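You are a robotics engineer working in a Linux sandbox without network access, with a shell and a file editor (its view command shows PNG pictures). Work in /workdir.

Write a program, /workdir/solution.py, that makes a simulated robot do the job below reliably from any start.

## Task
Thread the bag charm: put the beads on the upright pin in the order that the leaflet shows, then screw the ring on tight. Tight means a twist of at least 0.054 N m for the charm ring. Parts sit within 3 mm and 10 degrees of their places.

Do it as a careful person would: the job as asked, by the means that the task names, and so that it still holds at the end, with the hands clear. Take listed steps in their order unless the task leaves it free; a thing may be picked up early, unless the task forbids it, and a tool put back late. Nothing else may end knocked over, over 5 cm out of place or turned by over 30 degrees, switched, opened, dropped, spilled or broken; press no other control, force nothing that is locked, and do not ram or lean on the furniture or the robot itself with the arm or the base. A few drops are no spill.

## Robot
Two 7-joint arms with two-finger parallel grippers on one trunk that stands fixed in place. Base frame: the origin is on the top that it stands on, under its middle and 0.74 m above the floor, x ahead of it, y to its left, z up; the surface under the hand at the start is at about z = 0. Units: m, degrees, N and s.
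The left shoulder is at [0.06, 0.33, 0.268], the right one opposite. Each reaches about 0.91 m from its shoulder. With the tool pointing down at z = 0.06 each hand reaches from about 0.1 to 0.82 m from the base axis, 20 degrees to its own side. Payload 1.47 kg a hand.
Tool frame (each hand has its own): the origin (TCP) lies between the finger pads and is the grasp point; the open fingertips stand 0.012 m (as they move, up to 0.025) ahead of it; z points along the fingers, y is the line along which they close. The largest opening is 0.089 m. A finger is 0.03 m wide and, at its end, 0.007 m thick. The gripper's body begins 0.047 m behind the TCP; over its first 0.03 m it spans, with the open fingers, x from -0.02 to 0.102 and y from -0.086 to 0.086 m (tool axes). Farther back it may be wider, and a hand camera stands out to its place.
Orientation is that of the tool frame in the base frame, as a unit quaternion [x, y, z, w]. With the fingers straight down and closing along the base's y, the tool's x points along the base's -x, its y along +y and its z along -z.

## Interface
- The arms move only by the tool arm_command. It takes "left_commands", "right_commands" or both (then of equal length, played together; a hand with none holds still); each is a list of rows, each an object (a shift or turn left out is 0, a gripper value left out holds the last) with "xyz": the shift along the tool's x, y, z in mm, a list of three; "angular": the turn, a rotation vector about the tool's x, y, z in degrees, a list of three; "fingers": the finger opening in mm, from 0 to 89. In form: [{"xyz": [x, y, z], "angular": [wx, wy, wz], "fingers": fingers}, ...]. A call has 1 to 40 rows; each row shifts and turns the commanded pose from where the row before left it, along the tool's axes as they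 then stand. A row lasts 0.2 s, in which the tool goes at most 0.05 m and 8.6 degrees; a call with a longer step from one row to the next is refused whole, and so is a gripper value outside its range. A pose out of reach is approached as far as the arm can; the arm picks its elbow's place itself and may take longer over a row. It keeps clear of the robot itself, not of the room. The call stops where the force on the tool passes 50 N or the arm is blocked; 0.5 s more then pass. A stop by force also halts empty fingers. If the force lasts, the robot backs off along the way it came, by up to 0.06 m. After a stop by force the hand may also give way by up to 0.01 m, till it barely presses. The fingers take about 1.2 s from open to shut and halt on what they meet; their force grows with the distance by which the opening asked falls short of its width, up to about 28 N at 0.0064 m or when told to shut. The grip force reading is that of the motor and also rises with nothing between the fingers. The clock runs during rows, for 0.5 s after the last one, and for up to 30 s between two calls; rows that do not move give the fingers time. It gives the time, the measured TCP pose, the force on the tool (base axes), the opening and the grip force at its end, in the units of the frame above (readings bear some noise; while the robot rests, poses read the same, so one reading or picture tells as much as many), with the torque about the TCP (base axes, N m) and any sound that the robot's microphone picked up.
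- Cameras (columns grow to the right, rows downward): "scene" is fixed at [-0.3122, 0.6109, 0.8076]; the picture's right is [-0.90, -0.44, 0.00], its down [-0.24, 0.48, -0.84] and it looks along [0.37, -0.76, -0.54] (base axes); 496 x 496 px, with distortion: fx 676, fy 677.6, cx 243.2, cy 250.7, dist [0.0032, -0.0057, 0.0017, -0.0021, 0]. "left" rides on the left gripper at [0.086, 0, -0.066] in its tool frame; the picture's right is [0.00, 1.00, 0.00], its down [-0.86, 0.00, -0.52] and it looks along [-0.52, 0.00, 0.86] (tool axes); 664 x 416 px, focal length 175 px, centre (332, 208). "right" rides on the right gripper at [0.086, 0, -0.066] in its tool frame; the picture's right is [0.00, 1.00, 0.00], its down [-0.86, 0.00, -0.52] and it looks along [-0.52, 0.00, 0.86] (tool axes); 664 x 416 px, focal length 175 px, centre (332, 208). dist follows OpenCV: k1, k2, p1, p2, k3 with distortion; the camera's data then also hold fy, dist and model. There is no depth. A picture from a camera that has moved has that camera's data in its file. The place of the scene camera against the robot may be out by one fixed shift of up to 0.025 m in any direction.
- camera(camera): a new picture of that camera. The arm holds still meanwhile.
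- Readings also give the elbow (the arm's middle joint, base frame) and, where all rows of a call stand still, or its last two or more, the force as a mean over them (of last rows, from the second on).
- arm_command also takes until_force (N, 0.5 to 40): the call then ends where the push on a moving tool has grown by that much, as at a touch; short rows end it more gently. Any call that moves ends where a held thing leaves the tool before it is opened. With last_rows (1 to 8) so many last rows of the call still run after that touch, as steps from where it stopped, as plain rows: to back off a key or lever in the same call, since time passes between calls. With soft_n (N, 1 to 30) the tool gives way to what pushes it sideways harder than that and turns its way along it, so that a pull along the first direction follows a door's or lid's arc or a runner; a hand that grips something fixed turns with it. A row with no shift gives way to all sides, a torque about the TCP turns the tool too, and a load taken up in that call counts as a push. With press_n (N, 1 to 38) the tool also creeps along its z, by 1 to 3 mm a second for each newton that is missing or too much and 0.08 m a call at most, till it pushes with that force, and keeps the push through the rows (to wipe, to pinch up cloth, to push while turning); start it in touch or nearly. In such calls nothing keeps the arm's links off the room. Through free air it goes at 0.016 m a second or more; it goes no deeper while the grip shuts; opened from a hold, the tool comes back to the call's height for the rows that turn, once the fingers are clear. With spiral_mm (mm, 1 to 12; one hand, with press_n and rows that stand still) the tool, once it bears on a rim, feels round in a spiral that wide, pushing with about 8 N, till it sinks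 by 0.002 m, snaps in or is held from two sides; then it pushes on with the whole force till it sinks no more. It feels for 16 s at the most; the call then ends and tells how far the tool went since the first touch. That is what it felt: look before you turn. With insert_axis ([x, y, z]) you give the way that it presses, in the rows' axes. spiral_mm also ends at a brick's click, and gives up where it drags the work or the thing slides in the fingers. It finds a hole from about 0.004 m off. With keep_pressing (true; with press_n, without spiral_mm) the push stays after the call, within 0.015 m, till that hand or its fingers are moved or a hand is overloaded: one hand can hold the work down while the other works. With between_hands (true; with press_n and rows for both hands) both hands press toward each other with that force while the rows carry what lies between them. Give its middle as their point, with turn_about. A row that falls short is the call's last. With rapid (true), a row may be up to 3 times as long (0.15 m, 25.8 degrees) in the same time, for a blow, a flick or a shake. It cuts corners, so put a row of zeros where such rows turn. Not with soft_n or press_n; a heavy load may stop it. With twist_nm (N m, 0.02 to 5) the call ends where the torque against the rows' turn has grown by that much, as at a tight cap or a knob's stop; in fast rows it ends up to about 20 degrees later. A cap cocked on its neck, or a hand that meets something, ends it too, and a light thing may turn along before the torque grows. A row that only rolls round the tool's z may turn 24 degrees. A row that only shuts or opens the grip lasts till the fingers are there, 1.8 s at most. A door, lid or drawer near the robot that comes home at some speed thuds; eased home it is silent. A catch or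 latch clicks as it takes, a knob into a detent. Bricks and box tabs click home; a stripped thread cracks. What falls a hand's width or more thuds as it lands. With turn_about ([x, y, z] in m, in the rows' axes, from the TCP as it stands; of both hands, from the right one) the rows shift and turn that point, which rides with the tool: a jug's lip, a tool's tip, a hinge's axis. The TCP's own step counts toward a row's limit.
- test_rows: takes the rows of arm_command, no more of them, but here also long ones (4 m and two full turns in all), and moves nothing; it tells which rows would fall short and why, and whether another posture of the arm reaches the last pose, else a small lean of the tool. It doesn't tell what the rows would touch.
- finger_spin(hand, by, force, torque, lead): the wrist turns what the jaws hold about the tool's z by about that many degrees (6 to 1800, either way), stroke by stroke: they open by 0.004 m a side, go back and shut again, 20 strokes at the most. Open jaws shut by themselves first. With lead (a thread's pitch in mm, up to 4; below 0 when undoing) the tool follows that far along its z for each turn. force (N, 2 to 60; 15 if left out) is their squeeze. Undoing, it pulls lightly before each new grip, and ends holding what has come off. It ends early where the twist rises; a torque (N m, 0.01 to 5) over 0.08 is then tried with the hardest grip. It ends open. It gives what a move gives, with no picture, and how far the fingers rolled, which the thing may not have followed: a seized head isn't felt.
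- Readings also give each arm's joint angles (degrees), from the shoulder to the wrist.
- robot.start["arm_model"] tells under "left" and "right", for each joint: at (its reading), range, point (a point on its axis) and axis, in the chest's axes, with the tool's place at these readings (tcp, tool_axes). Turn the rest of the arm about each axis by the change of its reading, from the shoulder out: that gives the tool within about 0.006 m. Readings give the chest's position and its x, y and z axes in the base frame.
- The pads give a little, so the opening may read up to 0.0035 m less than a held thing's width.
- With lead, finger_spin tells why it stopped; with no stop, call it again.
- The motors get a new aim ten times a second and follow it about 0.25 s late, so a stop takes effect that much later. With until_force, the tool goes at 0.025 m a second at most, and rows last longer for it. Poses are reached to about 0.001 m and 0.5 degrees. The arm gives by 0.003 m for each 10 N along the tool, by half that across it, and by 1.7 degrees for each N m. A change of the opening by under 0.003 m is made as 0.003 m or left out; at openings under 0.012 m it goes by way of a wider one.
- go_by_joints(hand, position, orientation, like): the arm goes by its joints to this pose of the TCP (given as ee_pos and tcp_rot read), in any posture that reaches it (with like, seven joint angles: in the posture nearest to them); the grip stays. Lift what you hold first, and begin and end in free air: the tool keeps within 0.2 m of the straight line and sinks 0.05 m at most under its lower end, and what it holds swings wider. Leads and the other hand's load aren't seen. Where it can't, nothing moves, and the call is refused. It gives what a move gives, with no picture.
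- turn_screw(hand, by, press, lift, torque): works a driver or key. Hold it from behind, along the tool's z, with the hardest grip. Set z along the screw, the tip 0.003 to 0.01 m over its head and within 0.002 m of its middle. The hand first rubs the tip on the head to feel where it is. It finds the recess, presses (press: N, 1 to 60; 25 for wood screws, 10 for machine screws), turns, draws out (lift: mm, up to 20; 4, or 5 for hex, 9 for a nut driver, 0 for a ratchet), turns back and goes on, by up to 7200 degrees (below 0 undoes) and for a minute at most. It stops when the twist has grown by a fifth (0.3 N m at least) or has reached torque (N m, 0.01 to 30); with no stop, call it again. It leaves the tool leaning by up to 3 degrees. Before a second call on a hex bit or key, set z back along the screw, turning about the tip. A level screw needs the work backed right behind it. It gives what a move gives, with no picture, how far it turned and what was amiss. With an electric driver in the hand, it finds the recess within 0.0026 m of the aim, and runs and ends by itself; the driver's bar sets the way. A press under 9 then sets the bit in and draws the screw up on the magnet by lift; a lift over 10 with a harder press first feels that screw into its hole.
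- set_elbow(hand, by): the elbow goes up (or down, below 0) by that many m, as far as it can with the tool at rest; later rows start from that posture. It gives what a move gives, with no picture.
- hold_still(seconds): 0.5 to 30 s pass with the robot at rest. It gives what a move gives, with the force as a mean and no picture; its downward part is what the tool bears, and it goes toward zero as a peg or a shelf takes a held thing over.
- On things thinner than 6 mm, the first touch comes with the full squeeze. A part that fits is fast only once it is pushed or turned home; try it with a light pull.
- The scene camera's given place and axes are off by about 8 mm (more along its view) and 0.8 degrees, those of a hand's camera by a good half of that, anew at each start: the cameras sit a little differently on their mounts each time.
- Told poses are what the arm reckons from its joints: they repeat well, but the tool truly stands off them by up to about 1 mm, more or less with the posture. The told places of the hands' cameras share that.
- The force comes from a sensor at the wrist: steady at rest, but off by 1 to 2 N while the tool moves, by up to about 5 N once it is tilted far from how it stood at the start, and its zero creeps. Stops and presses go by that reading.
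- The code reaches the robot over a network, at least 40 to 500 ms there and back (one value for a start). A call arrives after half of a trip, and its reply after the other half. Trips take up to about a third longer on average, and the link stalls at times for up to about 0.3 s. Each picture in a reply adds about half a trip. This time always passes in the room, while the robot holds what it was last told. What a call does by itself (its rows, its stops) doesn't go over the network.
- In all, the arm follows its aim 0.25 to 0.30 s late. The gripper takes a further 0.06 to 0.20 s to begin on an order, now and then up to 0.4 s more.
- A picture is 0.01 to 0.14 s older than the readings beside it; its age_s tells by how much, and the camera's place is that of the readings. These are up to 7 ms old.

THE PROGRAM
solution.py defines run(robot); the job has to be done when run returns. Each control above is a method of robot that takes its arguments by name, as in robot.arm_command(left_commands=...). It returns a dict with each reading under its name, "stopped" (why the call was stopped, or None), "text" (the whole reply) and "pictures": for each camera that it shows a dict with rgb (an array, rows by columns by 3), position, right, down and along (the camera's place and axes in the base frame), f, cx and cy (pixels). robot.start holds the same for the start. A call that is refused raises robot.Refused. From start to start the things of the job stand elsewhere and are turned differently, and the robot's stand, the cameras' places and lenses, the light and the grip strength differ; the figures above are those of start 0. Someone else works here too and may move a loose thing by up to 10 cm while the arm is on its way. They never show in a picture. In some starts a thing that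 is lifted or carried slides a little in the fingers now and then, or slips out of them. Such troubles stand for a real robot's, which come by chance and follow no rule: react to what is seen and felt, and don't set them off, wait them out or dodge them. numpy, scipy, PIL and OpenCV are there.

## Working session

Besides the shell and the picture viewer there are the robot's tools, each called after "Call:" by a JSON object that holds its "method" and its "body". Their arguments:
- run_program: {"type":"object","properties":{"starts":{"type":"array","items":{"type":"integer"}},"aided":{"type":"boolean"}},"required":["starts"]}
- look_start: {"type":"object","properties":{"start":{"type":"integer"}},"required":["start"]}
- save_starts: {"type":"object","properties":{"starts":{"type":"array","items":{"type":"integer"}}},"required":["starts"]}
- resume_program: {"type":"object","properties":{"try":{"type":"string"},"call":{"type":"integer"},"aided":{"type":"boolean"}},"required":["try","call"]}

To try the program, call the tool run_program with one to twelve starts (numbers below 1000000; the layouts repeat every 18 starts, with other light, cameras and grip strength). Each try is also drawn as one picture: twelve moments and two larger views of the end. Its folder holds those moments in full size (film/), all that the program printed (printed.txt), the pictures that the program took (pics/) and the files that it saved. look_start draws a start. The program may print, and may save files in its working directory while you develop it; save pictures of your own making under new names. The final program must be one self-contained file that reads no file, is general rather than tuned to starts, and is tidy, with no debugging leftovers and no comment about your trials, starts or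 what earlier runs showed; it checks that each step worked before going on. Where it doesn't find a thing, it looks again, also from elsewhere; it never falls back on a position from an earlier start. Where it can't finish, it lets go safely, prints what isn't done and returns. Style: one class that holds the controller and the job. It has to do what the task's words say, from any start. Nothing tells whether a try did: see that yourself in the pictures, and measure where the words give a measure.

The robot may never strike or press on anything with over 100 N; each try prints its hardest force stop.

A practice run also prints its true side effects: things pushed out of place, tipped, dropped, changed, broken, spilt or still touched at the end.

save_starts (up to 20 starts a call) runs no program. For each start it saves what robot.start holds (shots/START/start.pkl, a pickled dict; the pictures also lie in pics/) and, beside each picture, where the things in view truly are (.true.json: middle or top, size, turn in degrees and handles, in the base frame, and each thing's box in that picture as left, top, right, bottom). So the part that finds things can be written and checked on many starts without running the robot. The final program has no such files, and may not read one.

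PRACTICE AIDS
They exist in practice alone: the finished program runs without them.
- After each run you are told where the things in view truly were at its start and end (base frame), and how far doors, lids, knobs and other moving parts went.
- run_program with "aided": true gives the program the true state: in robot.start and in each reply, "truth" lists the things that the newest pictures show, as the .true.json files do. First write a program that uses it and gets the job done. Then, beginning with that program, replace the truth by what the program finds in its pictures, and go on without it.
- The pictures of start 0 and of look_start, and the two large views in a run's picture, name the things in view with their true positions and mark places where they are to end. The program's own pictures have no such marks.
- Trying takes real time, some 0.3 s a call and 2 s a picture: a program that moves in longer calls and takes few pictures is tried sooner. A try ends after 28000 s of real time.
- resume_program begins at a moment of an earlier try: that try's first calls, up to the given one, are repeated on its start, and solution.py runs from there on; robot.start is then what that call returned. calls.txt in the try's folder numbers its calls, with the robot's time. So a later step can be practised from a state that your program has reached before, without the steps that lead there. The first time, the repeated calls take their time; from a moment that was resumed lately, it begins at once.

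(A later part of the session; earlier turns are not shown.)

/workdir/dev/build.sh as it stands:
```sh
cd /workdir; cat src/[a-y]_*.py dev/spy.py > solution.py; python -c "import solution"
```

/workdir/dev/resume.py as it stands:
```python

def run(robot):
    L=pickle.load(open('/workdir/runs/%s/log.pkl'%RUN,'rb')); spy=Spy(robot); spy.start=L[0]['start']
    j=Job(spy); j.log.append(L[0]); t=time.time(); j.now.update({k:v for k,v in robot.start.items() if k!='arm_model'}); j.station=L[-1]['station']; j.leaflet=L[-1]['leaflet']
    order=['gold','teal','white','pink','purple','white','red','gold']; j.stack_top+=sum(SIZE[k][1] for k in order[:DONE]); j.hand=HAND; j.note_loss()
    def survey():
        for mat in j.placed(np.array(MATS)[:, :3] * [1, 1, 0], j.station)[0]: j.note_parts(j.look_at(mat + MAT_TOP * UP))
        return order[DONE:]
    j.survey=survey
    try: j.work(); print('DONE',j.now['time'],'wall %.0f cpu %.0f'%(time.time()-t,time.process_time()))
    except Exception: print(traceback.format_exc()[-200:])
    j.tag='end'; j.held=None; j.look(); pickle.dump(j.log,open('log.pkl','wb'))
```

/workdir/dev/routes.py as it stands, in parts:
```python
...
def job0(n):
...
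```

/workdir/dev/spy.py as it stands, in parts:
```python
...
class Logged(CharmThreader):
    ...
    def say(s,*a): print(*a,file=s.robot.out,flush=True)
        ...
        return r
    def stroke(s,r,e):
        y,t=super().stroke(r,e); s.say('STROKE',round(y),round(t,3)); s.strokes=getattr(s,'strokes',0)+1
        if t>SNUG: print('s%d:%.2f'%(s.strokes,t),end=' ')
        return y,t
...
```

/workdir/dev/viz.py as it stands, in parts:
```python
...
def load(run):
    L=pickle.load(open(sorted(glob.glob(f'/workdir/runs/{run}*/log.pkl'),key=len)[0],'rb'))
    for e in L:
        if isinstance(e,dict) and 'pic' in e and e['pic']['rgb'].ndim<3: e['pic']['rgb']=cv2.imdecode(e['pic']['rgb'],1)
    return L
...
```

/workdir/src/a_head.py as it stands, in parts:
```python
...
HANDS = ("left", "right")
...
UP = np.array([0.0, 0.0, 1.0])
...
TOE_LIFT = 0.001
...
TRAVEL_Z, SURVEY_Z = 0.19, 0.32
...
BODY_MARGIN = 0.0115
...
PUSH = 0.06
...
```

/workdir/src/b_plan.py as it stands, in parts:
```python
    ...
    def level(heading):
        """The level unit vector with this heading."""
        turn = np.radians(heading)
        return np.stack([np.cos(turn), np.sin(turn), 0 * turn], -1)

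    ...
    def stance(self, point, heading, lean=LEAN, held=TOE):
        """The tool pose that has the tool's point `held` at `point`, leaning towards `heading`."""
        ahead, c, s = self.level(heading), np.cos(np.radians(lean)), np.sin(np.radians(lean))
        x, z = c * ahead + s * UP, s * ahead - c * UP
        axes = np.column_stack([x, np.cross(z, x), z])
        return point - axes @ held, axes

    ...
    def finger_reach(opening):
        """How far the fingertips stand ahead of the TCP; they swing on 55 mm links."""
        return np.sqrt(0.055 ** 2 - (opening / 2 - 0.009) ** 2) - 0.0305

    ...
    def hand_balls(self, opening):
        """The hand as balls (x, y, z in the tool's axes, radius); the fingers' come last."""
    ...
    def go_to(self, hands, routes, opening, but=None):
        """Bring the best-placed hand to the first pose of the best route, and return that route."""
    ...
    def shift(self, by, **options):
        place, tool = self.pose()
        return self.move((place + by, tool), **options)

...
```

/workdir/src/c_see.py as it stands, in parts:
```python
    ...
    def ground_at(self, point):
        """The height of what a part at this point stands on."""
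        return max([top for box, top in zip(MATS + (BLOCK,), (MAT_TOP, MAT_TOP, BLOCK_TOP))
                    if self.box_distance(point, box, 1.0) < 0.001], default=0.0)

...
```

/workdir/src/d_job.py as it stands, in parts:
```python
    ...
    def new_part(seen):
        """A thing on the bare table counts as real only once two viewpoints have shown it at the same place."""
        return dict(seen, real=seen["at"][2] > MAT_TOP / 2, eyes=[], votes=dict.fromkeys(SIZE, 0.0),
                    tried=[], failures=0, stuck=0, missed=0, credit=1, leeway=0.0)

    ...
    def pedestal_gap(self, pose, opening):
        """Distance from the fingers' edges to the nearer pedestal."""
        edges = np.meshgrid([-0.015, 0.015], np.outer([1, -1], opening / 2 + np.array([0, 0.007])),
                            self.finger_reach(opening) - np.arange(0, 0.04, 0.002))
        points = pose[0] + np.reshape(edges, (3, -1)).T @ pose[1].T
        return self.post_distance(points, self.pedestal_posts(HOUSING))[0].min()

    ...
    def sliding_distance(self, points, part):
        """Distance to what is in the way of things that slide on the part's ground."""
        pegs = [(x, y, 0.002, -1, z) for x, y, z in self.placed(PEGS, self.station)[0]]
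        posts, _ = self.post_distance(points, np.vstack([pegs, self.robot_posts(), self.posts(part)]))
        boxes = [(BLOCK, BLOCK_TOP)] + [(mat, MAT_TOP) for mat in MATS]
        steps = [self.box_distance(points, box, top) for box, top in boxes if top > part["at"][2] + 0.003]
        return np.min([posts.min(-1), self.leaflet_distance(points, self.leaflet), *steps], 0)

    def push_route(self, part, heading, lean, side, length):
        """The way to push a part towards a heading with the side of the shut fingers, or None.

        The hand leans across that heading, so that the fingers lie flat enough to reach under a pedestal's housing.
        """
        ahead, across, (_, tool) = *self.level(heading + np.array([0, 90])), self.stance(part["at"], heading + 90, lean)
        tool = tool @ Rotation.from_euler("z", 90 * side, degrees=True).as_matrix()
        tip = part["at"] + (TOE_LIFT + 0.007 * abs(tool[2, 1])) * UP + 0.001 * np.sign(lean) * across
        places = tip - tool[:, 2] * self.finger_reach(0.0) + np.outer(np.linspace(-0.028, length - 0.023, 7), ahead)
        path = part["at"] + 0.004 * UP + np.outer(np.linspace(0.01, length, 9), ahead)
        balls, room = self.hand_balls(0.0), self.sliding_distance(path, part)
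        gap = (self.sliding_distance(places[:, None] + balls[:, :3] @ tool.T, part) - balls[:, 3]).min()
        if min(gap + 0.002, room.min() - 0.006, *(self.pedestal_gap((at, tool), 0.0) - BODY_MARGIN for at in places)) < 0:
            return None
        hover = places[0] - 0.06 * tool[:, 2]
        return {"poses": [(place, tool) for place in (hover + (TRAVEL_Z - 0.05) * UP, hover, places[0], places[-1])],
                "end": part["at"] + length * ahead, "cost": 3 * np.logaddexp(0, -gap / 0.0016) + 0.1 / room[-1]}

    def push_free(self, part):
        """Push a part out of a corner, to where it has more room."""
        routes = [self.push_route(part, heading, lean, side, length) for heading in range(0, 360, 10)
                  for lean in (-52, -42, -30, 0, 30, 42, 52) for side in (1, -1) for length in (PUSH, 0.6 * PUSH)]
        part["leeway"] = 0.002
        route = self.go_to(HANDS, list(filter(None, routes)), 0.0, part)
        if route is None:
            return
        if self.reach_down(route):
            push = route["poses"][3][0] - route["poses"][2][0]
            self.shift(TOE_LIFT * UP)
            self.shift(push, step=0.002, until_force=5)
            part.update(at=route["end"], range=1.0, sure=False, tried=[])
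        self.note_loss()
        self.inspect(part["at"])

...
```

```bash
cd /workdir; export OMP_NUM_THREADS=1 OPENBLAS_NUM_THREADS=1; cat dev/ed.py
python - <<'E'
exec(open('dev/ed.py').read())
s=open(D).read()
a=s.index("    def push_route("); b=s.index("        part[\"leeway\"] = 0.002")
s=s[:a]+'''    def push_route(self, part, heading, skew, lean, roll, length):
        """The way to push a part towards a heading with the side of the shut fingers, or None.

        The hand leans across that heading, give or take `skew`, so that the fingers reach under a pedestal's housing.
        """
        facing = heading + np.sign(lean) * skew
        ahead, face, across = self.level(np.array([heading, facing, facing + 90]))
        tool = self.stance(part["at"], facing + 90, lean)[1] @ Rotation.from_euler("z", roll, degrees=True).as_matrix()
        tip = part["at"] - 0.023 * face + 0.001 * np.sign(lean) * across + (TOE_LIFT + 0.007 * abs(tool[2, 1])) * UP
        places = tip - tool[:, 2] * self.finger_reach(0.0) + np.outer(np.linspace(-0.006, length, 7), ahead)
        room = self.sliding_distance(part["at"] + 0.004 * UP + np.outer(np.linspace(0.01, length, 9), ahead), part)
        if room.min() < 0.006 or any(self.pedestal_gap((place, tool), 0.0) < BODY_MARGIN for place in places):
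            return None
        balls, hover = self.hand_balls(0.0), places[0] - 0.06 * tool[:, 2]
        gap = (self.sliding_distance(places[:, None] + balls[:, :3] @ tool.T, part) - balls[:, 3]).min()
        poses = [(place, tool) for place in (hover + (TRAVEL_Z - 0.05) * UP, hover, places[0], places[-1])]
        cost = 3 * np.logaddexp(0, -gap / 0.0016) + 0.1 / room[-1] + skew / 8
        return {"poses": poses, "push": places[-1] - places[0], "cost": cost} if gap > -0.002 else None

    def push_free(self, part):
        """Push a part out of a corner, to where it has more room."""
        routes = [self.push_route(part, *way) for way in itertools.product(
            range(0, 360, 10), (0, 20, 40), (-52, -42, -30, 0, 30, 42, 52), (90, -90), (PUSH, 0.6 * PUSH))]
'''+s[b:]
s=s.replace('''            push = route["poses"][3][0] - route["poses"][2][0]
            self.shift(TOE_LIFT * UP)
            self.shift(push, step=0.002, until_force=5)
            part.update(at=route["end"], range=1.0, sure=False, tried=[])
''','''            self.shift(TOE_LIFT * UP)
            self.shift(route["push"], step=0.002, until_force=5)
            part.update(at=part["at"] + 0.9 * route["push"], range=1.0, sure=False, tried=[])
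''')
open(D,'w').write(s)
E
cat > dev/flange2.py <<'E'
exec(open('/workdir/dev/routes.py').read().split("if __name__")[0])
def at(az):
    j=job0(8); j.parts=[p for p in j.parts if p['kind'] in('black','yellow','ring','red')]; j.stack_top=0.08
    p=np.array([0.06,-0.33,0])+0.0708*j.level(az); p[2]=j.ground_at(p)
    part=j.new_part(dict(kind='teal',at=p,tilt=60,yaw=az*7%360,range=0.2,sure=True)); j.parts.append(part); t=time.time()
    R=[]
    for way in itertools.product(range(0, 360, 10), (0, 20, 40), (-52, -42, -30, 0, 30, 42, 52), (90, -90), (PUSH, 0.6 * PUSH)):
        r=j.push_route(part,*way)
        if r: R.append(dict(r,d=way))
    part['leeway']=0.002; t1=time.time()-t
    r=j.go_to(HANDS,R,0.0,part)
    return '%d %s n%d %s %.0f/%.0fs'%(az,p,len(R),r and (j.hand,r['d'],round(float(r['cost']),1)),t1,time.time()-t)
for s in Pool(2).imap(at,[int(a) for a in sys.argv[1:]] or range(-180,180,15)): print(s,flush=True)
E
sh dev/build.sh; cd dev; time python flange2.py
```

```text
def sub(p,a,b):
    s=open(p).read(); assert s.count(a)==1,(p,a,s.count(a)); open(p,'w').write(s.replace(a,b))
def cut(p,a,b,new):
    s=open(p).read(); i=s.index(a); k=s.index(b,i+1) if b else len(s); open(p,'w').write(s[:i]+new+s[k:])
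A,B,C,D=['/workdir/src/'+n for n in('a_head.py','b_plan.py','c_see.py','d_job.py')]
-180 [-0.011 -0.33   0.   ] n0 None 1/1s
-165 [-0.008 -0.348  0.   ] n0 None 1/1s
-150 [-0.001 -0.365  0.   ] n0 None 1/1s
-135 [ 0.01 -0.38  0.  ] n76 ('right', (140, 0, -52, 90, 0.06), 3.4) 1/2s
-120 [ 0.025 -0.391  0.   ] n172 ('right', (160, 0, -52, 90, 0.06), 3.4) 2/2s
-105 [ 0.042 -0.398  0.   ] n197 ('right', (160, 0, -52, 90, 0.06), 4.3) 2/2s
-90 [ 0.06  -0.401  0.   ] n0 None 1/1s
-75 [ 0.078 -0.398  0.   ] n0 None 1/1s
-60 [ 0.095 -0.391  0.006] n60 ('right', (210, 20, -52, 90, 0.06), 7.7) 1/2s
-45 [ 0.11  -0.38   0.006] n0 None 1/1s
-30 [ 0.121 -0.365  0.   ] n0 None 1/1s
-15 [ 0.128 -0.348  0.   ] n0 None 1/1s
0 [ 0.131 -0.33   0.   ] n0 None 1/1s
15 [ 0.128 -0.312  0.   ] n0 None 1/1s
30 [ 0.121 -0.295  0.   ] n0 None 1/1s
45 [ 0.11 -0.28  0.  ] n7 ('left', (140, 40, 42, -90, 0.06), 11.6) 1/2s
60 [ 0.095 -0.269  0.   ] n110 ('right', (150, 0, 42, -90, 0.06), 4.2) 2/3s
75 [ 0.078 -0.262  0.   ] n207 ('right', (160, 0, 42, -90, 0.06), 3.8) 2/3s
90 [ 0.06  -0.259  0.   ] n266 ('right', (0, 20, -42, 90, 0.06), 5.9) 2/3s
105 [ 0.042 -0.262  0.   ] n230 ('right', (200, 20, 42, -90, 0.06), 6.4) 2/3s
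120 [ 0.025 -0.269  0.   ] n174 ('right', (210, 20, 52, 90, 0.06), 5.9) 2/4s
135 [ 0.01 -0.28  0.  ] n72 ('right', (40, 0, -52, 90, 0.06), 4.3) 1/5s
150 [-0.001 -0.295  0.   ] n0 None 1/1s
165 [-0.008 -0.312  0.   ] n0 None 1/1s
real	0m26.746s
user	0m51.179s
sys	0m0.594s
```

```bash
cd /workdir; for r in 030_start44 029_start32; do echo == $r; cat runs/$r/printed.txt | cut -c1-700; grep -n "SLIP" -A8 runs/$r/trace.txt | cut -c1-150 | tail -22; wc -l runs/$r/calls.txt; done; head -3 runs/030_start44/calls.txt
```

```text
== 030_start44
3 looks True 10 parts
[search gold 4] gold l 1 ; [no teal m1 t0/0] [SLIP teal thread/sight w0.0] [search teal 2] [no teal m1 t90/43] [move teal l20 t43/43 x2] teal l 1 ; [SLIP white thread w0.0] [search white 4] white r 1 ; pink r 1 ; purple l 1 ; [search white 12] [no white TRIED m1 t43/137] [no white m1 t45/137 x1] [no white TRIED m1 t43/137] [search white 4] [no white m2 t43/137 x5] [no white TRIED m1 t46/137] [no white TRIED m0 t43/137 x1] [no white TRIED m2 t43/137 x4] [search white 4] [no white TRIED m2 t43/137 x5] [no white TRIED m1 t45/137 x1] [no white TRIED m1 t43/137 x5] [no white TRIED m0 t43/137 x5] [search white 2] [no white m3 t90/?] [no white m0 t90/? x5] [search white 4] [no white TRIED m3 t43/13
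    ~~~~~~~~~~~^^^^^^^^^^^^^^^^
  File "solution.py", line 1513, in put_on
    raise RuntimeError(f"the {kind} part could not be put on the pin")
RuntimeError: the white part could not be put on the pin

179:SLIP
180-  arm r n1 26.0 t254 [0.2409, -0.2748, 0.1381] F [-0.1, -1.4, 0.2] Tz -0.12 w 0.026 [  60  -20  -60  148    2   84 -153] 
181-MEET False
182-  arm r n1 26.0 t255 [0.2409, -0.2748, 0.1381] F [-0.1, -1.4, 0.2] Tz -0.12 w 0.026 [  60  -20  -60  148    2   84 -153] 
183-  arm r n7  t257 [0.2409, -0.2747, 0.1679] F [-0.3, -1.5, 0.2] Tz -0.15 w 0.026 [  58  -25  -56  146    1   89 -149] 
184-  arm r n6  t259 [0.2679, -0.2842, 0.1958] F [-0.2, -1.4, 0.0] Tz -0.12 w 0.026 [  59  -21  -58  138    2   94 -151] 
185-  arm r n2  t260 [0.268, -0.2846, 0.2181] F [-0.2, -1.3, 0.0] Tz -0.12 w 0.026 [  58  -24  -56  136    2   98 -149] 
186-== teal
187- plans left [(1.95, [41, 15, 7, 110, 51, 62, -111], 2)]
--
351:SLIP
352-  arm l n1 26.0 t518 [0.1752, -0.2221, 0.1875] F [-1.3, -0.4, -0.5] Tz 0.07 w 0.026 [  49    9   22  125   65   33 -102] 
353-MEET False
354-  arm l n1 26.0 t520 [0.1752, -0.2221, 0.1875] F [-1.2, -0.5, -0.6] Tz 0.05 w 0.026 [  49    9   22  125   65   33 -102] 
355-  arm l n7  t522 [0.1755, -0.2223, 0.2173] F [-0.9, -0.6, -0.5] Tz 0.02 w 0.026 [ 49   6  22 124  62  36 -97] 
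356-  arm l n6  t524 [0.19, -0.1972, 0.2454] F [-1.0, -0.6, -0.4] Tz 0.04 w 0.026 [ 46   0  20 126  60  42 -96] 
357-== white
358- plans left [(2.88, [92, -22, -16, 163, -2, -6, -7], 2)]
359- plans right [(3.42, [109, -20, -47, 137, 7, 97, -150], 2)]
1245 runs/030_start44/calls.txt
== 029_start32
3 looks True 11 parts
[SLIP gold pick w0.0] [search gold 2] gold r 1 ; [move white l45 t0/0] [no teal m0 t0/0] teal r 1 ; white r 1 ; pink r 1 ; purple r 1 ; white r 1 ; [SLIP red pick w0.0] [search red 3] [no red m1 t90/90] [no red m1 t90/90 x2] [no red TRIED m1 t90/90] [search red 4] [no red TRIED m0 t90/90 x1] [no red m1 t90/90 x2] [no red m0 t90/90] [no red m0 t90/90] [search red 4] [no red m0 t90/90] [no red m0 t90/90] [no red m0 t90/90] [no red m0 t90/90] [search red 4] [no red m0 t90/90] [no red m0 t90/90] [no red m0 t90/90] [no red m0 t90/90] [search red 4] [no red m0 t90/90] [no red m0 t90/90] [no red m0 t90/90] [no red m0 t90/90] [search red 4] [no red m0 t90/90] [no red m0 t90/90] [no red m0 t90/90] [n
    ~~~~~~~~~~~^^^^^^^^^^^^^^^^
  File "solution.py", line 1507, in put_on
    raise RuntimeError(f"the {kind} part could not be put on the pin")
RuntimeError: the red part could not be put on the pin

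53:SLIP
54-  arm l n1 26.0 t59 [0.2122, -0.1228, 0.2169] F [-0.3, 0.5, -0.6] Tz 0.05 w 0.0259 [  51  -11   12  141   68   36 -100] 
55-MEET False
56-  arm l n1 26.0 t60 [0.2122, -0.1228, 0.2169] F [-0.3, 0.5, -0.4] Tz 0.04 w 0.0259 [  51  -11   12  141   68   36 -100] 
57-  arm l n7  t62 [0.2123, -0.1225, 0.2463] F [-0.3, 0.5, -0.6] Tz 0.02 w 0.0259 [ 50 -14  12 140  63  39 -94] 
58-  arm l n5  t64 [0.2219, -0.0964, 0.2749] F [-0.5, 0.3, -0.5] Tz 0.04 w 0.0259 [ 47 -20   9 141  58  46 -91] 
59-== gold
60- plans left [(1.08, [42, -30, -1, 157, 57, 51, -105], 2)]
61- plans right [(1.52, [85, 25, -25, 91, 1, 110, 167], 3)]
--
443:SLIP
444-  arm l n1 26.0 t579 [0.2135, -0.1758, 0.0842] F [-0.1, 0.5, -0.1] Tz 0.05 w 0.0259 [  49   18   16  129   80   32 -127] 
445-MEET False
446-  arm l n1 26.0 t580 [0.2135, -0.1758, 0.0841] F [-0.1, 0.7, -0.1] Tz 0.06 w 0.0259 [  49   18   16  129   80   32 -127] 
447-  arm l n7  t582 [0.2132, -0.1759, 0.1141] F [0.0, 0.5, -0.1] Tz 0.03 w 0.0259 [  49   13   16  130   76   34 -121] 
448-  arm l n5  t584 [0.2275, -0.1513, 0.1425] F [-0.2, 0.6, 0.0] Tz 0.06 w 0.0259 [  47    7   14  133   72   38 -118] 
449-  arm l n4  t585 [0.2276, -0.1511, 0.2174] F [-0.3, 0.4, 0.0] Tz 0.05 w 0.0259 [  46   -2   13  131   62   45 -105] 
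450-== red
451- plans left [(1.28, [64, -22, 2, 150, 61, 47, -106], 2)]
799 runs/029_start32/calls.txt
1 2.2 s arm_command
2 4.4 s arm_command
3 7.2 s go_by_joints
```

```bash
cd /workdir; grep -n "== white" -B3 runs/030_start44/trace.txt | cut -c1-120 | sed -n 1,22p; awk '$2>583 && $2<590' runs/029_start32/calls.txt
```

```text
313-  arm l n1 26.0 t470 [0.1788, -0.2841, 0.0706] F [-1.1, -0.1, -0.2] Tz 0.07 w 0.0256 [  51   34   26  111   70   20 
314-  arm l n3  t472 [0.1795, -0.2837, 0.0815] F [-1.1, -0.3, -0.6] Tz 0.06 w 0.0256 [  51   33   26  111   69   21 -112
315-  arm l n7  t474 [0.1793, -0.2835, 0.2176] F [-1.1, -0.4, -0.5] Tz 0.05 w 0.0256 [ 52  16  22 112  54  33 -90] 
316:== white
--
354-  arm l n1 26.0 t520 [0.1752, -0.2221, 0.1875] F [-1.2, -0.5, -0.6] Tz 0.05 w 0.026 [  49    9   22  125   65   33 -
355-  arm l n7  t522 [0.1755, -0.2223, 0.2173] F [-0.9, -0.6, -0.5] Tz 0.02 w 0.026 [ 49   6  22 124  62  36 -97] 
356-  arm l n6  t524 [0.19, -0.1972, 0.2454] F [-1.0, -0.6, -0.4] Tz 0.04 w 0.026 [ 46   0  20 126  60  42 -96] 
357:== white
--
557-  arm l n1 26.0 t827 [0.1791, -0.2841, 0.1119] F [-0.8, -1.3, -0.2] Tz -0.03 w 0.0264 [  47   29   30  113   62   22
558-  arm l n3  t828 [0.1791, -0.284, 0.1214] F [-0.9, -1.2, -0.3] Tz -0.01 w 0.0264 [  47   28   30  113   61   23 -103
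559-  arm l n5  t830 [0.1795, -0.2838, 0.2183] F [-0.8, -1.2, -0.2] Tz -0.01 w 0.0264 [ 48  17  27 112  52  32 -89] 
560:== white
--
722-  arm r n7  t1038 [0.0142, -0.2281, 0.0674] F [-0.4, -0.2, 1.5] Tz 0.05 w 0.0664 [-162   43  -67  146   22   90  146
723-  arm r n6  t1040 [-0.0086, -0.1986, 0.0836] F [-0.4, -0.5, 2.0] Tz 0.07 w 0.0664 [-163   48  -69  138   22   97  14
724-  arm r n7  t1042 [-0.0091, -0.1989, 0.213] F [-0.6, -0.4, 1.5] Tz 0.08 w 0.0664 [-145   39  -96  136    8  114  144
725:== white
--
753-   T white round bead [0.041, -0.262, 0.008] -143.0 137
754-   T white round bead [0.176, -0.291, 0.062] 59.0 0
302 583.9 s arm_command
303 585.3 s arm_command
304 587.1 s go_by_joints
```

```bash
cd /workdir; awk '$2>827 && $2<833' runs/030_start44/calls.txt
python - <<'E'
p='dev/spy.py'; s=open(p).read()
s=s.replace("    def stroke(s,r,e):","    def push_free(s,part):\n        a=part['at'].copy(); s.say('PUSH'); super().push_free(part); print('[push',a[:2],part['at'][:2],']',end=' ')\n    def stroke(s,r,e):")
open(p,'w').write(s)
E
sh dev/build.sh; cat dev/resume.py >> solution.py; echo "RUN,DONE,HAND='029_start32',6,'left'" >> solution.py
```

```text
344 828.4 s arm_command
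345 830.3 s arm_command
346 832.7 s go_by_joints
```

Call:
{"method": "resume_program", "body": {"try": "029_start32", "call": 303, "aided": true}}

```text
start 32: the program ran to its end; ended at 1500 s after 367 calls; force stops 0; side effects: none; picture: runs/033_start32/film.png
truly, at the start (base frame, m): gold flat bead middle [0.2, -0.156, 0.01], turned -78.0 degrees; teal round bead middle [0.115, -0.395, 0.013], turned -99.0 degrees; pink square bead middle [0.205, -0.45, 0.013], turned -82.0 degrees; white round bead middle [0.157, -0.39, 0.013], turned -86.0 degrees; red round bead middle [0.201, -0.197, 0.013], turned -78.0 degrees; gold flat bead middle [0.126, -0.446, 0.01], turned -108.0 degrees; charm ring middle [0.19, -0.384, 0.022], turned -100.0 degrees; bag charm leaflet middle [0.392, -0.224, 0.133], turned -81.0 degrees; pink gift box right front ear middle [0.047, -0.776, 0.002], turned to -0.0 degrees (shut 90.0, open 0.0); powder compact middle [0.086, -0.62, 0.009], turned -90.0 degrees; pink gift box wall top middle [0.156, -0.743, 0.002], turned to -0.0 degrees (shut 90.0, open 0.0); pink gift box inner wall middle [0.156, -0.713, 0.002], turned to -0.0 degrees (shut 90.0, open 0.0); pink gift box front wall middle [0.156, -0.774, 0.002], turned to -0.0 degrees (shut 90.0, open 0.0); pink gift box right side middle [0.047, -0.868, 0.002], turned to -0.0 degrees (shut 90.0, open 0.0); mascara carton middle [0.206, -0.62, 0.009], turned -87.0 degrees; pink gift box middle [0.156, -0.868, 0.002], turned -180.0 degrees
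truly, at the end (base frame, m): gold flat bead middle [0.176, -0.29, 0.128], turned 23.0 degrees; teal round bead middle [0.176, -0.29, 0.048], turned -67.0 degrees; white round bead middle [0.176, -0.29, 0.062], turned -139.0 degrees; pink square bead middle [0.176, -0.29, 0.075], turned -1.0 degrees; purple round bead middle [0.176, -0.29, 0.089], turned -118.0 degrees; white round bead middle [0.177, -0.29, 0.103], turned -45.0 degrees; red round bead middle [0.177, -0.29, 0.117], turned -41.0 degrees; charm ring middle [0.176, -0.29, 0.15], turned -6.0 degrees; charm pin middle [0.176, -0.29, 0.073], turned -91.0 degrees; black round bead middle [0.156, -0.19, 0.013], turned -90.0 degrees; bag charm leaflet middle [0.395, -0.223, 0.133], turned -81.0 degrees; yellow square bead middle [0.156, -0.44, 0.013], turned -90.0 degrees; mascara carton middle [0.206, -0.62, 0.009], turned -87.0 degrees; powder compact middle [0.086, -0.62, 0.009], turned -90.0 degrees
truly, parts that move: pink gift box right front ear turns from 90 (shut) to 0 (open) degrees: -0 at the start, -0 to -0 on the way, -0 at the end; pink gift box wall top turns from 90 (shut) to 0 (open) degrees: -0 at the start, -0 to -0 on the way, -0 at the end; pink gift box inner wall turns from 90 (shut) to 0 (open) degrees: -0 at the start, -0 to -0 on the way, -0 at the end; pink gift box front wall turns from 90 (shut) to 0 (open) degrees: -0 at the start, -0 to -0 on the way, -0 at the end; pink gift box right side turns from 90 (shut) to 0 (open) degrees: -0 at the start, -0 to -0 on the way, -0 at the end; pink gift box left front ear turns from 90 (shut) to 0 (open) degrees: -0 at the start, -0 to -0 on the way, -0 at the end
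[search red 2] [no red m2 t0/90] [no red m0 t90/90] [push [ 0.0943 -0.2681] [ 0.0398 -0.2496] ] [no red m59 t0/180 x3] [search red 4] [SLIP red pick w0.0] [search red 2] [no red m2 t43/137] [move red l-6 t43/137] red l 1 ; gold l 1 ; [no ring m2 t0/0] [no ring TRIED m0 t0/0] ring r 1 ; s16:0.06 s17:0.11 Done: the beads are on the pin, and the ring bore a twist of 0.11 N m.
DONE 1499.8 wall 1785 cpu 89
```

```bash
cd /workdir; grep -n "^PUSH" -A22 runs/033_start32/trace.txt | cut -c1-190; sh dev/build.sh; cat dev/resume.py >> solution.py; echo "RUN,DONE,HAND='030_start44',5,'left'" >> solution.py
```

```text
111:PUSH
112- plans left [(7.44, [-3, 35, 82, 128, -8, 17, -135], 2)]
113- plans right [(7.44, [41, -30, 13, 150, -1, 101, -100], 2)]
114-  go_ l n0  t723 [0.1576, -0.1577, 0.1181] F [0.1, 0.6, 0.1] Tz 0.06 w 0.0259 [  19   13   54  133   29   28 -118] 
115-  go_ l n0  t726 [0.147, -0.2348, 0.2074] F [-0.3, 0.8, -0.1] Tz 0.09 w 0.0259 [  -3   36   82  128  -11   17 -132] 
116-  arm l n1 0.0 t727 [0.147, -0.2348, 0.2074] F [-0.2, 0.8, 0.0] Tz 0.07 w 0.0 [  -3   36   82  128  -11   17 -132] 
117-GO left {'cost': 4.017} 4.6s
118-  arm l n9 {'until_force': 6} t735 [0.1366, -0.2528, 0.0464] F [-0.1, 0.6, 0.0] Tz 0.05 w 0.0 [  24   49   51  126  -19   -3 -135] 
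119-  arm l n11 {'until_force': 4} t738 [0.1277, -0.2682, 0.0256] F [-0.1, 0.7, 0.1] Tz 0.05 w 0.0 [  29   52   47  122  -19   -5 -135] 
120-  arm l n15 {'until_force': 3} t741 [0.1272, -0.2689, 0.0252] F [-0.2, 0.7, -0.1] Tz 0.07 w 0.0 [   6   94   76  113 -100   36  -89] ['the left forearm leant on something, up to 33 N', '
121-  arm l n1  t742 [0.1266, -0.2687, 0.0259] F [-0.2, 0.7, -0.2] Tz 0.07 w 0.0 [   6   93   76  113 -100   36  -89] 
122-  arm l n34 {'until_force': 5} t749 [0.071, -0.2361, 0.026] F [-0.1, 0.5, -0.1] Tz 0.05 w 0.0 [   5   93   75  122 -110   37  -76] 
123-  arm l n1 26.0 t750 [0.0701, -0.2369, 0.028] F [-1.2, 0.2, 2.3] Tz 0.07 w 0.0259 [   5   93   75  122 -110   36  -76] 
124-  arm l n2  t751 [0.0715, -0.236, 0.0313] F [-0.2, 0.7, 0.4] Tz 0.08 w 0.0259 [   5   92   75  122 -109   37  -76] 
125-  arm l n4  t753 [0.0723, -0.2202, 0.0344] F [-0.2, 0.6, -0.2] Tz 0.05 w 0.0259 [   2   92   75  126 -110   37  -75] 
126-  arm l n6  t754 [0.086, -0.1965, 0.0636] F [-0.2, 0.9, 0.0] Tz 0.07 w 0.0259 [  -4   88   78  131 -105   37  -77] 
127-  arm l n8  t757 [0.0861, -0.196, 0.2089] F [-0.3, 0.6, -0.1] Tz 0.07 w 0.0259 [ -6  80  98 132 -83  47 -81] 
128- plans left [(3.5, [56, 38, 9, 73, 34, 91, -121], 3)]
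129- plans right [(2.21, [-118, 24, -116, 132, 4, 102, 154], 3)]
130- plans left [(0.21, [41, -7, -4, 103, 7, 91, -133], 3)]
131-  go_ l n0  t764 [0.2872, -0.0044, 0.197] F [0.3, 0.1, 0.3] Tz 0.04 w 0.0259 [   7   16   60  110  -21   88 -121] 
132-  go_ l n0  t766 [0.3714, 0.0583, 0.3552] F [0.3, 0.3, 0.0] Tz 0.02 w 0.0259 [  39   -7   -2  102    7   91 -134] 
133-  go_ r n0  t768 [-0.1815, -0.648, 0.2913] F [0.9, -0.9, -1.8] Tz 0.11 w 0.0259 [-143   25    9   79   12  123  -88] 
```

Call:
{"method": "resume_program", "body": {"try": "030_start44", "call": 345, "aided": true}}

```text
start 44: the program ran to its end; ended at 2669 s after 707 calls; force stops 0; side effects: none; picture: runs/034_start44/film.png
truly, at the start (base frame, m): gold flat bead middle [0.217, -0.146, 0.01], turned -84.0 degrees; teal round bead middle [0.109, -0.402, 0.013], turned -103.0 degrees; white round bead middle [0.122, -0.137, 0.013], turned -111.0 degrees; pink square bead middle [0.217, -0.453, 0.013], turned -98.0 degrees; purple round bead middle [0.113, -0.185, 0.013], turned -105.0 degrees; white round bead middle [0.153, -0.408, 0.013], turned -81.0 degrees; red round bead middle [0.186, -0.159, 0.013], turned -92.0 degrees; gold flat bead middle [0.117, -0.438, 0.01], turned -86.0 degrees; charm ring middle [0.202, -0.404, 0.022], turned -93.0 degrees; pink gift box right front ear middle [0.047, -0.776, 0.002], turned to -0.0 degrees (shut 90.0, open 0.0); powder compact middle [0.086, -0.62, 0.009], turned -90.0 degrees; pink gift box wall top middle [0.156, -0.743, 0.002], turned to -0.0 degrees (shut 90.0, open 0.0); pink gift box inner wall middle [0.156, -0.713, 0.002], turned to -0.0 degrees (shut 90.0, open 0.0); pink gift box front wall middle [0.156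, -0.774, 0.002], turned to -0.0 degrees (shut 90.0, open 0.0); bag charm leaflet middle [0.445, -0.269, 0.133], turned -93.0 degrees; pink gift box right side middle [0.047, -0.868, 0.002], turned to -0.0 degrees (shut 90.0, open 0.0)
truly, at the end (base frame, m): gold flat bead middle [0.175, -0.29, 0.037], turned -120.0 degrees; teal round bead middle [0.243, -0.249, 0.007], turned 169.0 degrees; white round bead middle [0.176, -0.29, 0.089], turned -51.0 degrees; pink square bead middle [0.176, -0.29, 0.062], turned -5.0 degrees; purple round bead middle [0.175, -0.29, 0.075], turned -94.0 degrees; white round bead middle [0.176, -0.29, 0.048], turned 63.0 degrees; red round bead middle [0.186, -0.159, 0.013], turned -92.0 degrees; charm ring middle [0.202, -0.404, 0.022], turned -93.0 degrees; bag charm leaflet middle [0.445, -0.269, 0.133], turned -93.0 degrees; black round bead middle [0.156, -0.189, 0.013], turned -89.0 degrees; charm pin middle [0.176, -0.29, 0.073], turned -90.0 degrees; yellow square bead middle [0.156, -0.44, 0.013], turned -90.0 degrees; nail buffer block middle [0.002, 0.12, 0.045], turned -90.0 degrees
truly, parts that move: pink gift box right front ear turns from 90 (shut) to 0 (open) degrees: -0 at the start, -0 to -0 on the way, -0 at the end; pink gift box wall top turns from 90 (shut) to 0 (open) degrees: -0 at the start, -0 to -0 on the way, -0 at the end; pink gift box inner wall turns from 90 (shut) to 0 (open) degrees: -0 at the start, -0 to -0 on the way, -0 at the end; pink gift box front wall turns from 90 (shut) to 0 (open) degrees: -0 at the start, -0 to -0 on the way, -0 at the end; pink gift box right side turns from 90 (shut) to 0 (open) degrees: -0 at the start, -0 to -0 on the way, -0 at the end; pink gift box left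 front ear turns from 90 (shut) to 0 (open) degrees: -0 at the start, -0 to -0 on the way, -0 at the end; pink gift box back wall turns from 90 (shut) to 0 (open) degrees: -0 at the start, -0 to -0 on the way, -0 at the end; pink gift box left side turns from 90 (shut) to 0 (open) degrees: -0 at the start, -0 to -0 on the way, -0 at the end
[search white 2] [no white m2 t45/43] [no white TRIED m1 t52/43] [no white TRIED m2 t44/43 x2] [search white 4] [no white TRIED m1 t43/43] [no white TRIED m1 t49/43 x2] [no white TRIED m0 t48/43 x1] [SLIP white pick w0.0] [search white 1] [move white l45 t45/137] white l 1 ;                                       ~~~~~~~~~~~~~~^^^^^^
  File "solution.py", line 1100, in choose
    raise RuntimeError(f"no {kind} part is to be seen")
RuntimeError: no white part is to be seen
```

```bash
cd /workdir; grep -c "leant" runs/0{26,27,28,29,30,33,34}_*/trace.txt | grep -v ":0"; grep -h "leant" -B1 runs/0{26,29,30,33,34}_*/trace.txt | cut -c1-330 | head -30; sed -n '160,180p' runs/030_start44/trace.txt | cut -c1-170
```

```text
runs/033_start32/trace.txt:1
  arm l n11 {'until_force': 4} t738 [0.1277, -0.2682, 0.0256] F [-0.1, 0.7, 0.1] Tz 0.05 w 0.0 [  29   52   47  122  -19   -5 -135] 
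  arm l n15 {'until_force': 3} t741 [0.1272, -0.2689, 0.0252] F [-0.2, 0.7, -0.1] Tz 0.07 w 0.0 [   6   94   76  113 -100   36  -89] ['the left forearm leant on something, up to 33 N', 'stopped in row 3 (left hand): the arm was blocked; the commanded pose is now the measured one']
  arm r n7 {'until_force': 6} t223 [0.1331, -0.4454, 0.078] F [0.3, -0.3, -0.6] Tz 0.04 w 0.088 [  19  -33  -82  155  -24   81 -153] 
 LOOK 11 pick teal
  parts yel tea whi gol red? pur? bla? whi? pin? rin?
   T teal round bead [0.109, -0.402, 0.013] -103.0 0
  arm r n1 88.0 t226 [0.133, -0.4451, 0.0779] F [0.0, 0.0, -0.7] Tz 0.03 w 0.088 [  18  -33  -82  155  -24   81 -153] 
  arm r n3 {'until_force': 6} t228 [0.1237, -0.4268, 0.0566] F [0.1, 0.1, -0.9] Tz 0.03 w 0.088 [  19  -32  -85  160  -26   76 -153] 
  arm r n11 {'until_force': 4} t231 [0.1111, -0.4088, 0.034] F [0.0, 0.1, -0.7] Tz 0.03 w 0.088 [  20  -30  -90  164  -29   71 -153] 
  arm r n14 {'until_force': 3} t234 [0.1114, -0.4085, 0.0273] F [0.0, 0.0, -0.1] Tz 0.03 w 0.088 [  23  -30  -93  164  -30   69 -153] ["stopped in row 9 (right hand): the
  arm r n9  t237 [0.1122, -0.4091, 0.0346] F [-0.1, -0.1, -0.7] Tz 0.01 w 0.088 [  20  -30  -90  164  -29   71 -153] 
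  arm r n1 0 t239 [0.1121, -0.4091, 0.0345] F [-0.1, -0.1, -0.7] Tz 0.01 w 0.0152 [  20  -30  -90  164  -29   71 -153] 
  arm r n4  t241 [0.1183, -0.4234, 0.0374] F [0.0, -0.2, -0.6] Tz 0.02 w 0.0152 [  24  -30  -92  161  -28   72 -153] 
  arm r n5  t243 [0.1329, -0.448, 0.066] F [-0.1, -0.1, -0.7] Tz 0.0 w 0.0152 [  22  -31  -87  155  -24   78 -154] 
  arm r n8  t245 [0.1327, -0.4484, 0.2175] F [0.1, -0.1, -0.9] Tz 0.02 w 0.0152 [   4  -46  -55  145  -14  108 -147] 
 plans right [(0.6, [46, -36, -52, 143, -7, 103, -149], 2)]
  go_ r n0  t248 [0.217, -0.3408, 0.2184] F [-0.1, -1.4, 0.1] Tz -0.12 w 0.0152 [  45  -36  -52  143   -7  103 -149] 
GO right {'heading': 519.909, 'cost': 0.0} 2.1s
  arm r n5  t250 [0.2168, -0.3419, 0.1372] F [-0.4, -1.4, 0.4] Tz -0.13 w 0.0152 [  50  -26  -62  150   -9   88 -156] 
 LOOK 12 sight teal
  arm r n4  t252 [0.2408, -0.2747, 0.1381] F [0.0, -1.5, 0.3] Tz -0.12 w 0.0 [  60  -20  -60  148    2   84 -153] ['heard: thud', 'stopped in row 4 (right hand): the held
SLIP
  arm r n1 26.0 t254 [0.2409, -0.2748, 0.1381] F [-0.1, -1.4, 0.2] Tz -0.12 w 0.026 [  60  -20  -60  148    2   84 -153] 
```

```bash
cd /workdir; sed -n '272,322p' runs/030_start44/trace.txt | cut -c1-170; grep -n "T teal" runs/030_start44/trace.txt | tail -5;  python - <<'E'
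import pickle
for r in ('030_start44','034_start44'):
    L=pickle.load(open('runs/%s/log.pkl'%r,'rb')); last=None
    for i,l in enumerate(L[1:]):
        for t in l['truth']:
            if t['name'].startswith('teal') and t['centre']!=last: print(r,i,l['tag'],l['now']['time'],t['centre']); last=t['centre']
E
```

```text
  go_ l n0  t395 [0.1889, -0.1342, 0.2165] F [-1.4, -0.2, 0.4] Tz 0.03 w 0.0264 [  42    5   14  121   49   67 -119] 
GO left {'opening': 0.021, 'cost': 1.512, 'heading': 570.0, 'lean': 45.0, 'aside': 0.0, 'ready': 1.0} 1.8s
  arm l n1 21.0 t396 [0.1887, -0.1341, 0.2166] F [-1.3, -0.4, 0.3] Tz 0.0 w 0.0212 [  42    5   14  121   49   67 -119] 
  arm l n7 {'until_force': 6} t403 [0.1883, -0.1342, 0.0774] F [-1.0, -0.3, 0.4] Tz -0.01 w 0.0212 [  46   21   13  125   55   52 -133] 
 LOOK 19 pick teal
  parts pur tea whi bla red? rin? yel? pin? gol? whi?
   T teal round bead [0.145, -0.16, 0.013] 119.0 0
  arm l n1 21.0 t405 [0.1883, -0.134, 0.0775] F [-1.1, -0.4, 0.3] Tz -0.01 w 0.0212 [  46   21   13  125   55   52 -133] 
  arm l n3 {'until_force': 6} t408 [0.1697, -0.1458, 0.0559] F [-0.9, -0.1, 0.2] Tz 0.0 w 0.0212 [  48   24   14  124   58   49 -135] 
  arm l n10 {'until_force': 4} t411 [0.151, -0.1562, 0.0346] F [-0.9, -0.2, 0.4] Tz 0.0 w 0.0212 [  49   27   16  124   60   45 -136] 
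  arm l n14 {'until_force': 3} t412 [0.1512, -0.156, 0.0342] F [-0.9, -0.3, 0.6] Tz -0.01 w 0.0212 [  49   27   16  124   60   45 -136] ["stopped in row 3 (left hand): th
  arm l n4  t414 [0.1516, -0.1565, 0.0357] F [-1.0, -0.4, 0.3] Tz -0.01 w 0.0212 [  49   28   16  124   60   45 -136] 
  arm l n4  t416 [0.1506, -0.1558, 0.0348] F [-0.8, -0.3, 0.3] Tz -0.01 w 0.0212 [  49   27   16  124   60   44 -136] 
  arm l n4  t418 [0.1515, -0.1568, 0.035] F [-0.9, -0.3, 0.4] Tz 0.0 w 0.0212 [  49   28   16  124   59   45 -136] 
  arm l n1 0 t419 [0.1513, -0.1568, 0.0351] F [-0.8, -0.4, 0.1] Tz -0.02 w 0.0156 [  49   28   16  124   60   45 -136] 
  arm l n6  t421 [0.1509, -0.1567, 0.0658] F [-1.0, -0.4, -0.1] Tz -0.01 w 0.0156 [  49   23   16  124   58   48 -132] 
  arm l n5  t423 [0.1761, -0.1418, 0.0938] F [-1.0, -0.4, 0.3] Tz -0.02 w 0.0156 [  46   19   15  125   54   53 -131] 
  arm l n7  t426 [0.1751, -0.1419, 0.2175] F [-1.0, -0.3, -0.1] Tz 0.0 w 0.0156 [  44    5   15  121   49   66 -118] 
 plans left [(0.23, [50, 15, 16, 112, 55, 39, -96], 2)]
  go_ l n0  t428 [0.2346, -0.2577, 0.2173] F [-1.0, 0.0, -0.3] Tz 0.07 w 0.0156 [ 49  15  17 112  55  39 -95] 
GO left {'heading': 599.909, 'cost': 0.0} 2.1s
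  arm l n4  t429 [0.2342, -0.2576, 0.1381] F [-0.9, -0.2, -0.1] Tz 0.04 w 0.0156 [  48   24   20  113   62   32 -107] 
 LOOK 20 sight teal
  arm l n4  t433 [0.1734, -0.2215, 0.1385] F [-1.0, -0.2, -0.4] Tz 0.06 w 0.0156 [  48   15   25  125   72   28 -112] 
 LOOK 21 sight teal
SIGHT [ 0.2977 -2.0265  0.    ] [ 0.1339 -0.0002  0.1334] [ 0.1699 -0.2274  0.1096]
   T teal round bead [0.17, -0.227, 0.117] 149.0 0
   T charm pin [0.176, -0.29, 0.073] -90.0 0
  arm l n3  t435 [0.1738, -0.2214, 0.1882] F [-1.0, -0.3, -0.4] Tz 0.05 w 0.0156 [  48    9   24  125   66   32 -102] 
  arm l n4  t436 [0.1791, -0.286, 0.1836] F [-1.0, -0.1, -0.3] Tz 0.08 w 0.0156 [ 52  20  24 112  57  29 -95] 
  arm l n8  t439 [0.1796, -0.2848, 0.1742] F [-0.8, -0.1, -0.7] Tz 0.06 w 0.0156 [ 54  21  21 112  60  29 -97] 
  arm l n15 {'until_force': 3} t443 [0.1793, -0.2846, 0.1591] F [-1.0, 0.0, -0.4] Tz 0.06 w 0.0156 [  53   22   22  113   61   28 -100] 
  arm l n19 {'until_force': 2.5} t447 [0.1761, -0.2914, 0.1594] F [-0.3, 0.9, 0.0] Tz 0.03 w 0.0156 [ 54  23  22 112  60  27 -98] ["stopped in row 14 (left hand): the for
  arm l n30 {'until_force': 2.5} t453 [0.1835, -0.2777, 0.1591] F [-1.3, -0.7, -0.7] Tz 0.07 w 0.0156 [  52   22   22  114   62   28 -101] ["stopped in row 26 (left hand)
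  arm l n8  t456 [0.1796, -0.2848, 0.1599] F [-1.0, 0.0, -0.3] Tz 0.07 w 0.0156 [  53   22   22  113   61   28 -100] 
  arm l n22 {'until_force': 3} t461 [0.1791, -0.285, 0.0748] F [-1.0, 0.1, -0.3] Tz 0.06 w 0.0156 [  51   34   27  111   70   20 -115] 
  arm l n10 {'until_force': 3} t463 [0.1794, -0.285, 0.0697] F [-1.2, -0.1, 0.3] Tz 0.07 w 0.0156 [  50   34   27  111   71   20 -116] ["stopped in row 8 (left hand): the
  arm l n1 26.0 t465 [0.1794, -0.285, 0.0696] F [-1.1, -0.4, -0.1] Tz 0.06 w 0.0256 [  50   34   27  111   71   20 -116] 
  arm l n2 {'until_force': 4} t467 [0.1788, -0.2841, 0.0709] F [-1.2, -0.2, -0.2] Tz 0.08 w 0.0256 [  51   34   26  111   70   20 -114] 
  arm l n1 8.0 t469 [0.1788, -0.2842, 0.0706] F [-1.2, -0.2, 0.0] Tz 0.08 w 0.0156 [  51   34   26  111   70   20 -114] 
MEET True
  arm l n1 26.0 t470 [0.1788, -0.2841, 0.0706] F [-1.1, -0.1, -0.2] Tz 0.07 w 0.0256 [  51   34   26  111   70   20 -114] 
  arm l n3  t472 [0.1795, -0.2837, 0.0815] F [-1.1, -0.3, -0.6] Tz 0.06 w 0.0256 [  51   33   26  111   69   21 -112] 
  arm l n7  t474 [0.1793, -0.2835, 0.2176] F [-1.1, -0.4, -0.5] Tz 0.05 w 0.0256 [ 52  16  22 112  54  33 -90] 
== white
 CHOSE [ 0.1218 -0.1375  0.006 ] 0 0 {'white': 40.8}
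 plans left [(0.21, [48, 3, 9, 123, 48, 70, -121], 2)]
 plans right [(0.46, [101, -35, -59, 141, 4, 90, -130], 2)]
  go_ l n0  t478 [0.1659, -0.1167, 0.218] F [-1.0, -0.5, 0.3] Tz -0.02 w 0.0256 [  44    2   13  124   48   70 -121] 
GO left {'opening': 0.026, 'cost': 0.069, 'heading': 205.0, 'lean': 45.0, 'aside': 0.0, 'ready': 1.0} 2.2s
  arm l n1 26.0 t479 [0.1659, -0.1168, 0.2179] F [-0.9, -0.6, 0.3] Tz -0.04 w 0.0256 [  44    3   13  123   48   70 -121] 
226:   T teal round bead [0.307, -0.199, 0.008] 101.0 43
236:   T teal round bead [0.307, -0.199, 0.008] 101.0 43
248:   T teal round bead [0.307, -0.199, 0.008] 101.0 43
278:   T teal round bead [0.145, -0.16, 0.013] 119.0 0
298:   T teal round bead [0.17, -0.227, 0.117] 149.0 0
030_start44 0 look_at survey 14.1 [0.109, -0.402, 0.013]
030_start44 12 sight teal 249.5 [0.209, -0.339, 0.116]
030_start44 13 look_at teal 266.5 [0.307, -0.199, 0.008]
030_start44 19 pick teal 402.8 [0.145, -0.16, 0.013]
030_start44 20 sight teal 429.4 [0.23, -0.263, 0.116]
030_start44 21 sight teal 432.6 [0.17, -0.227, 0.117]
030_start44 22 pick white 485.4 [0.175, -0.29, 0.048]
034_start44 0 look_at survey 834.2 [0.243, -0.249, 0.007]
```

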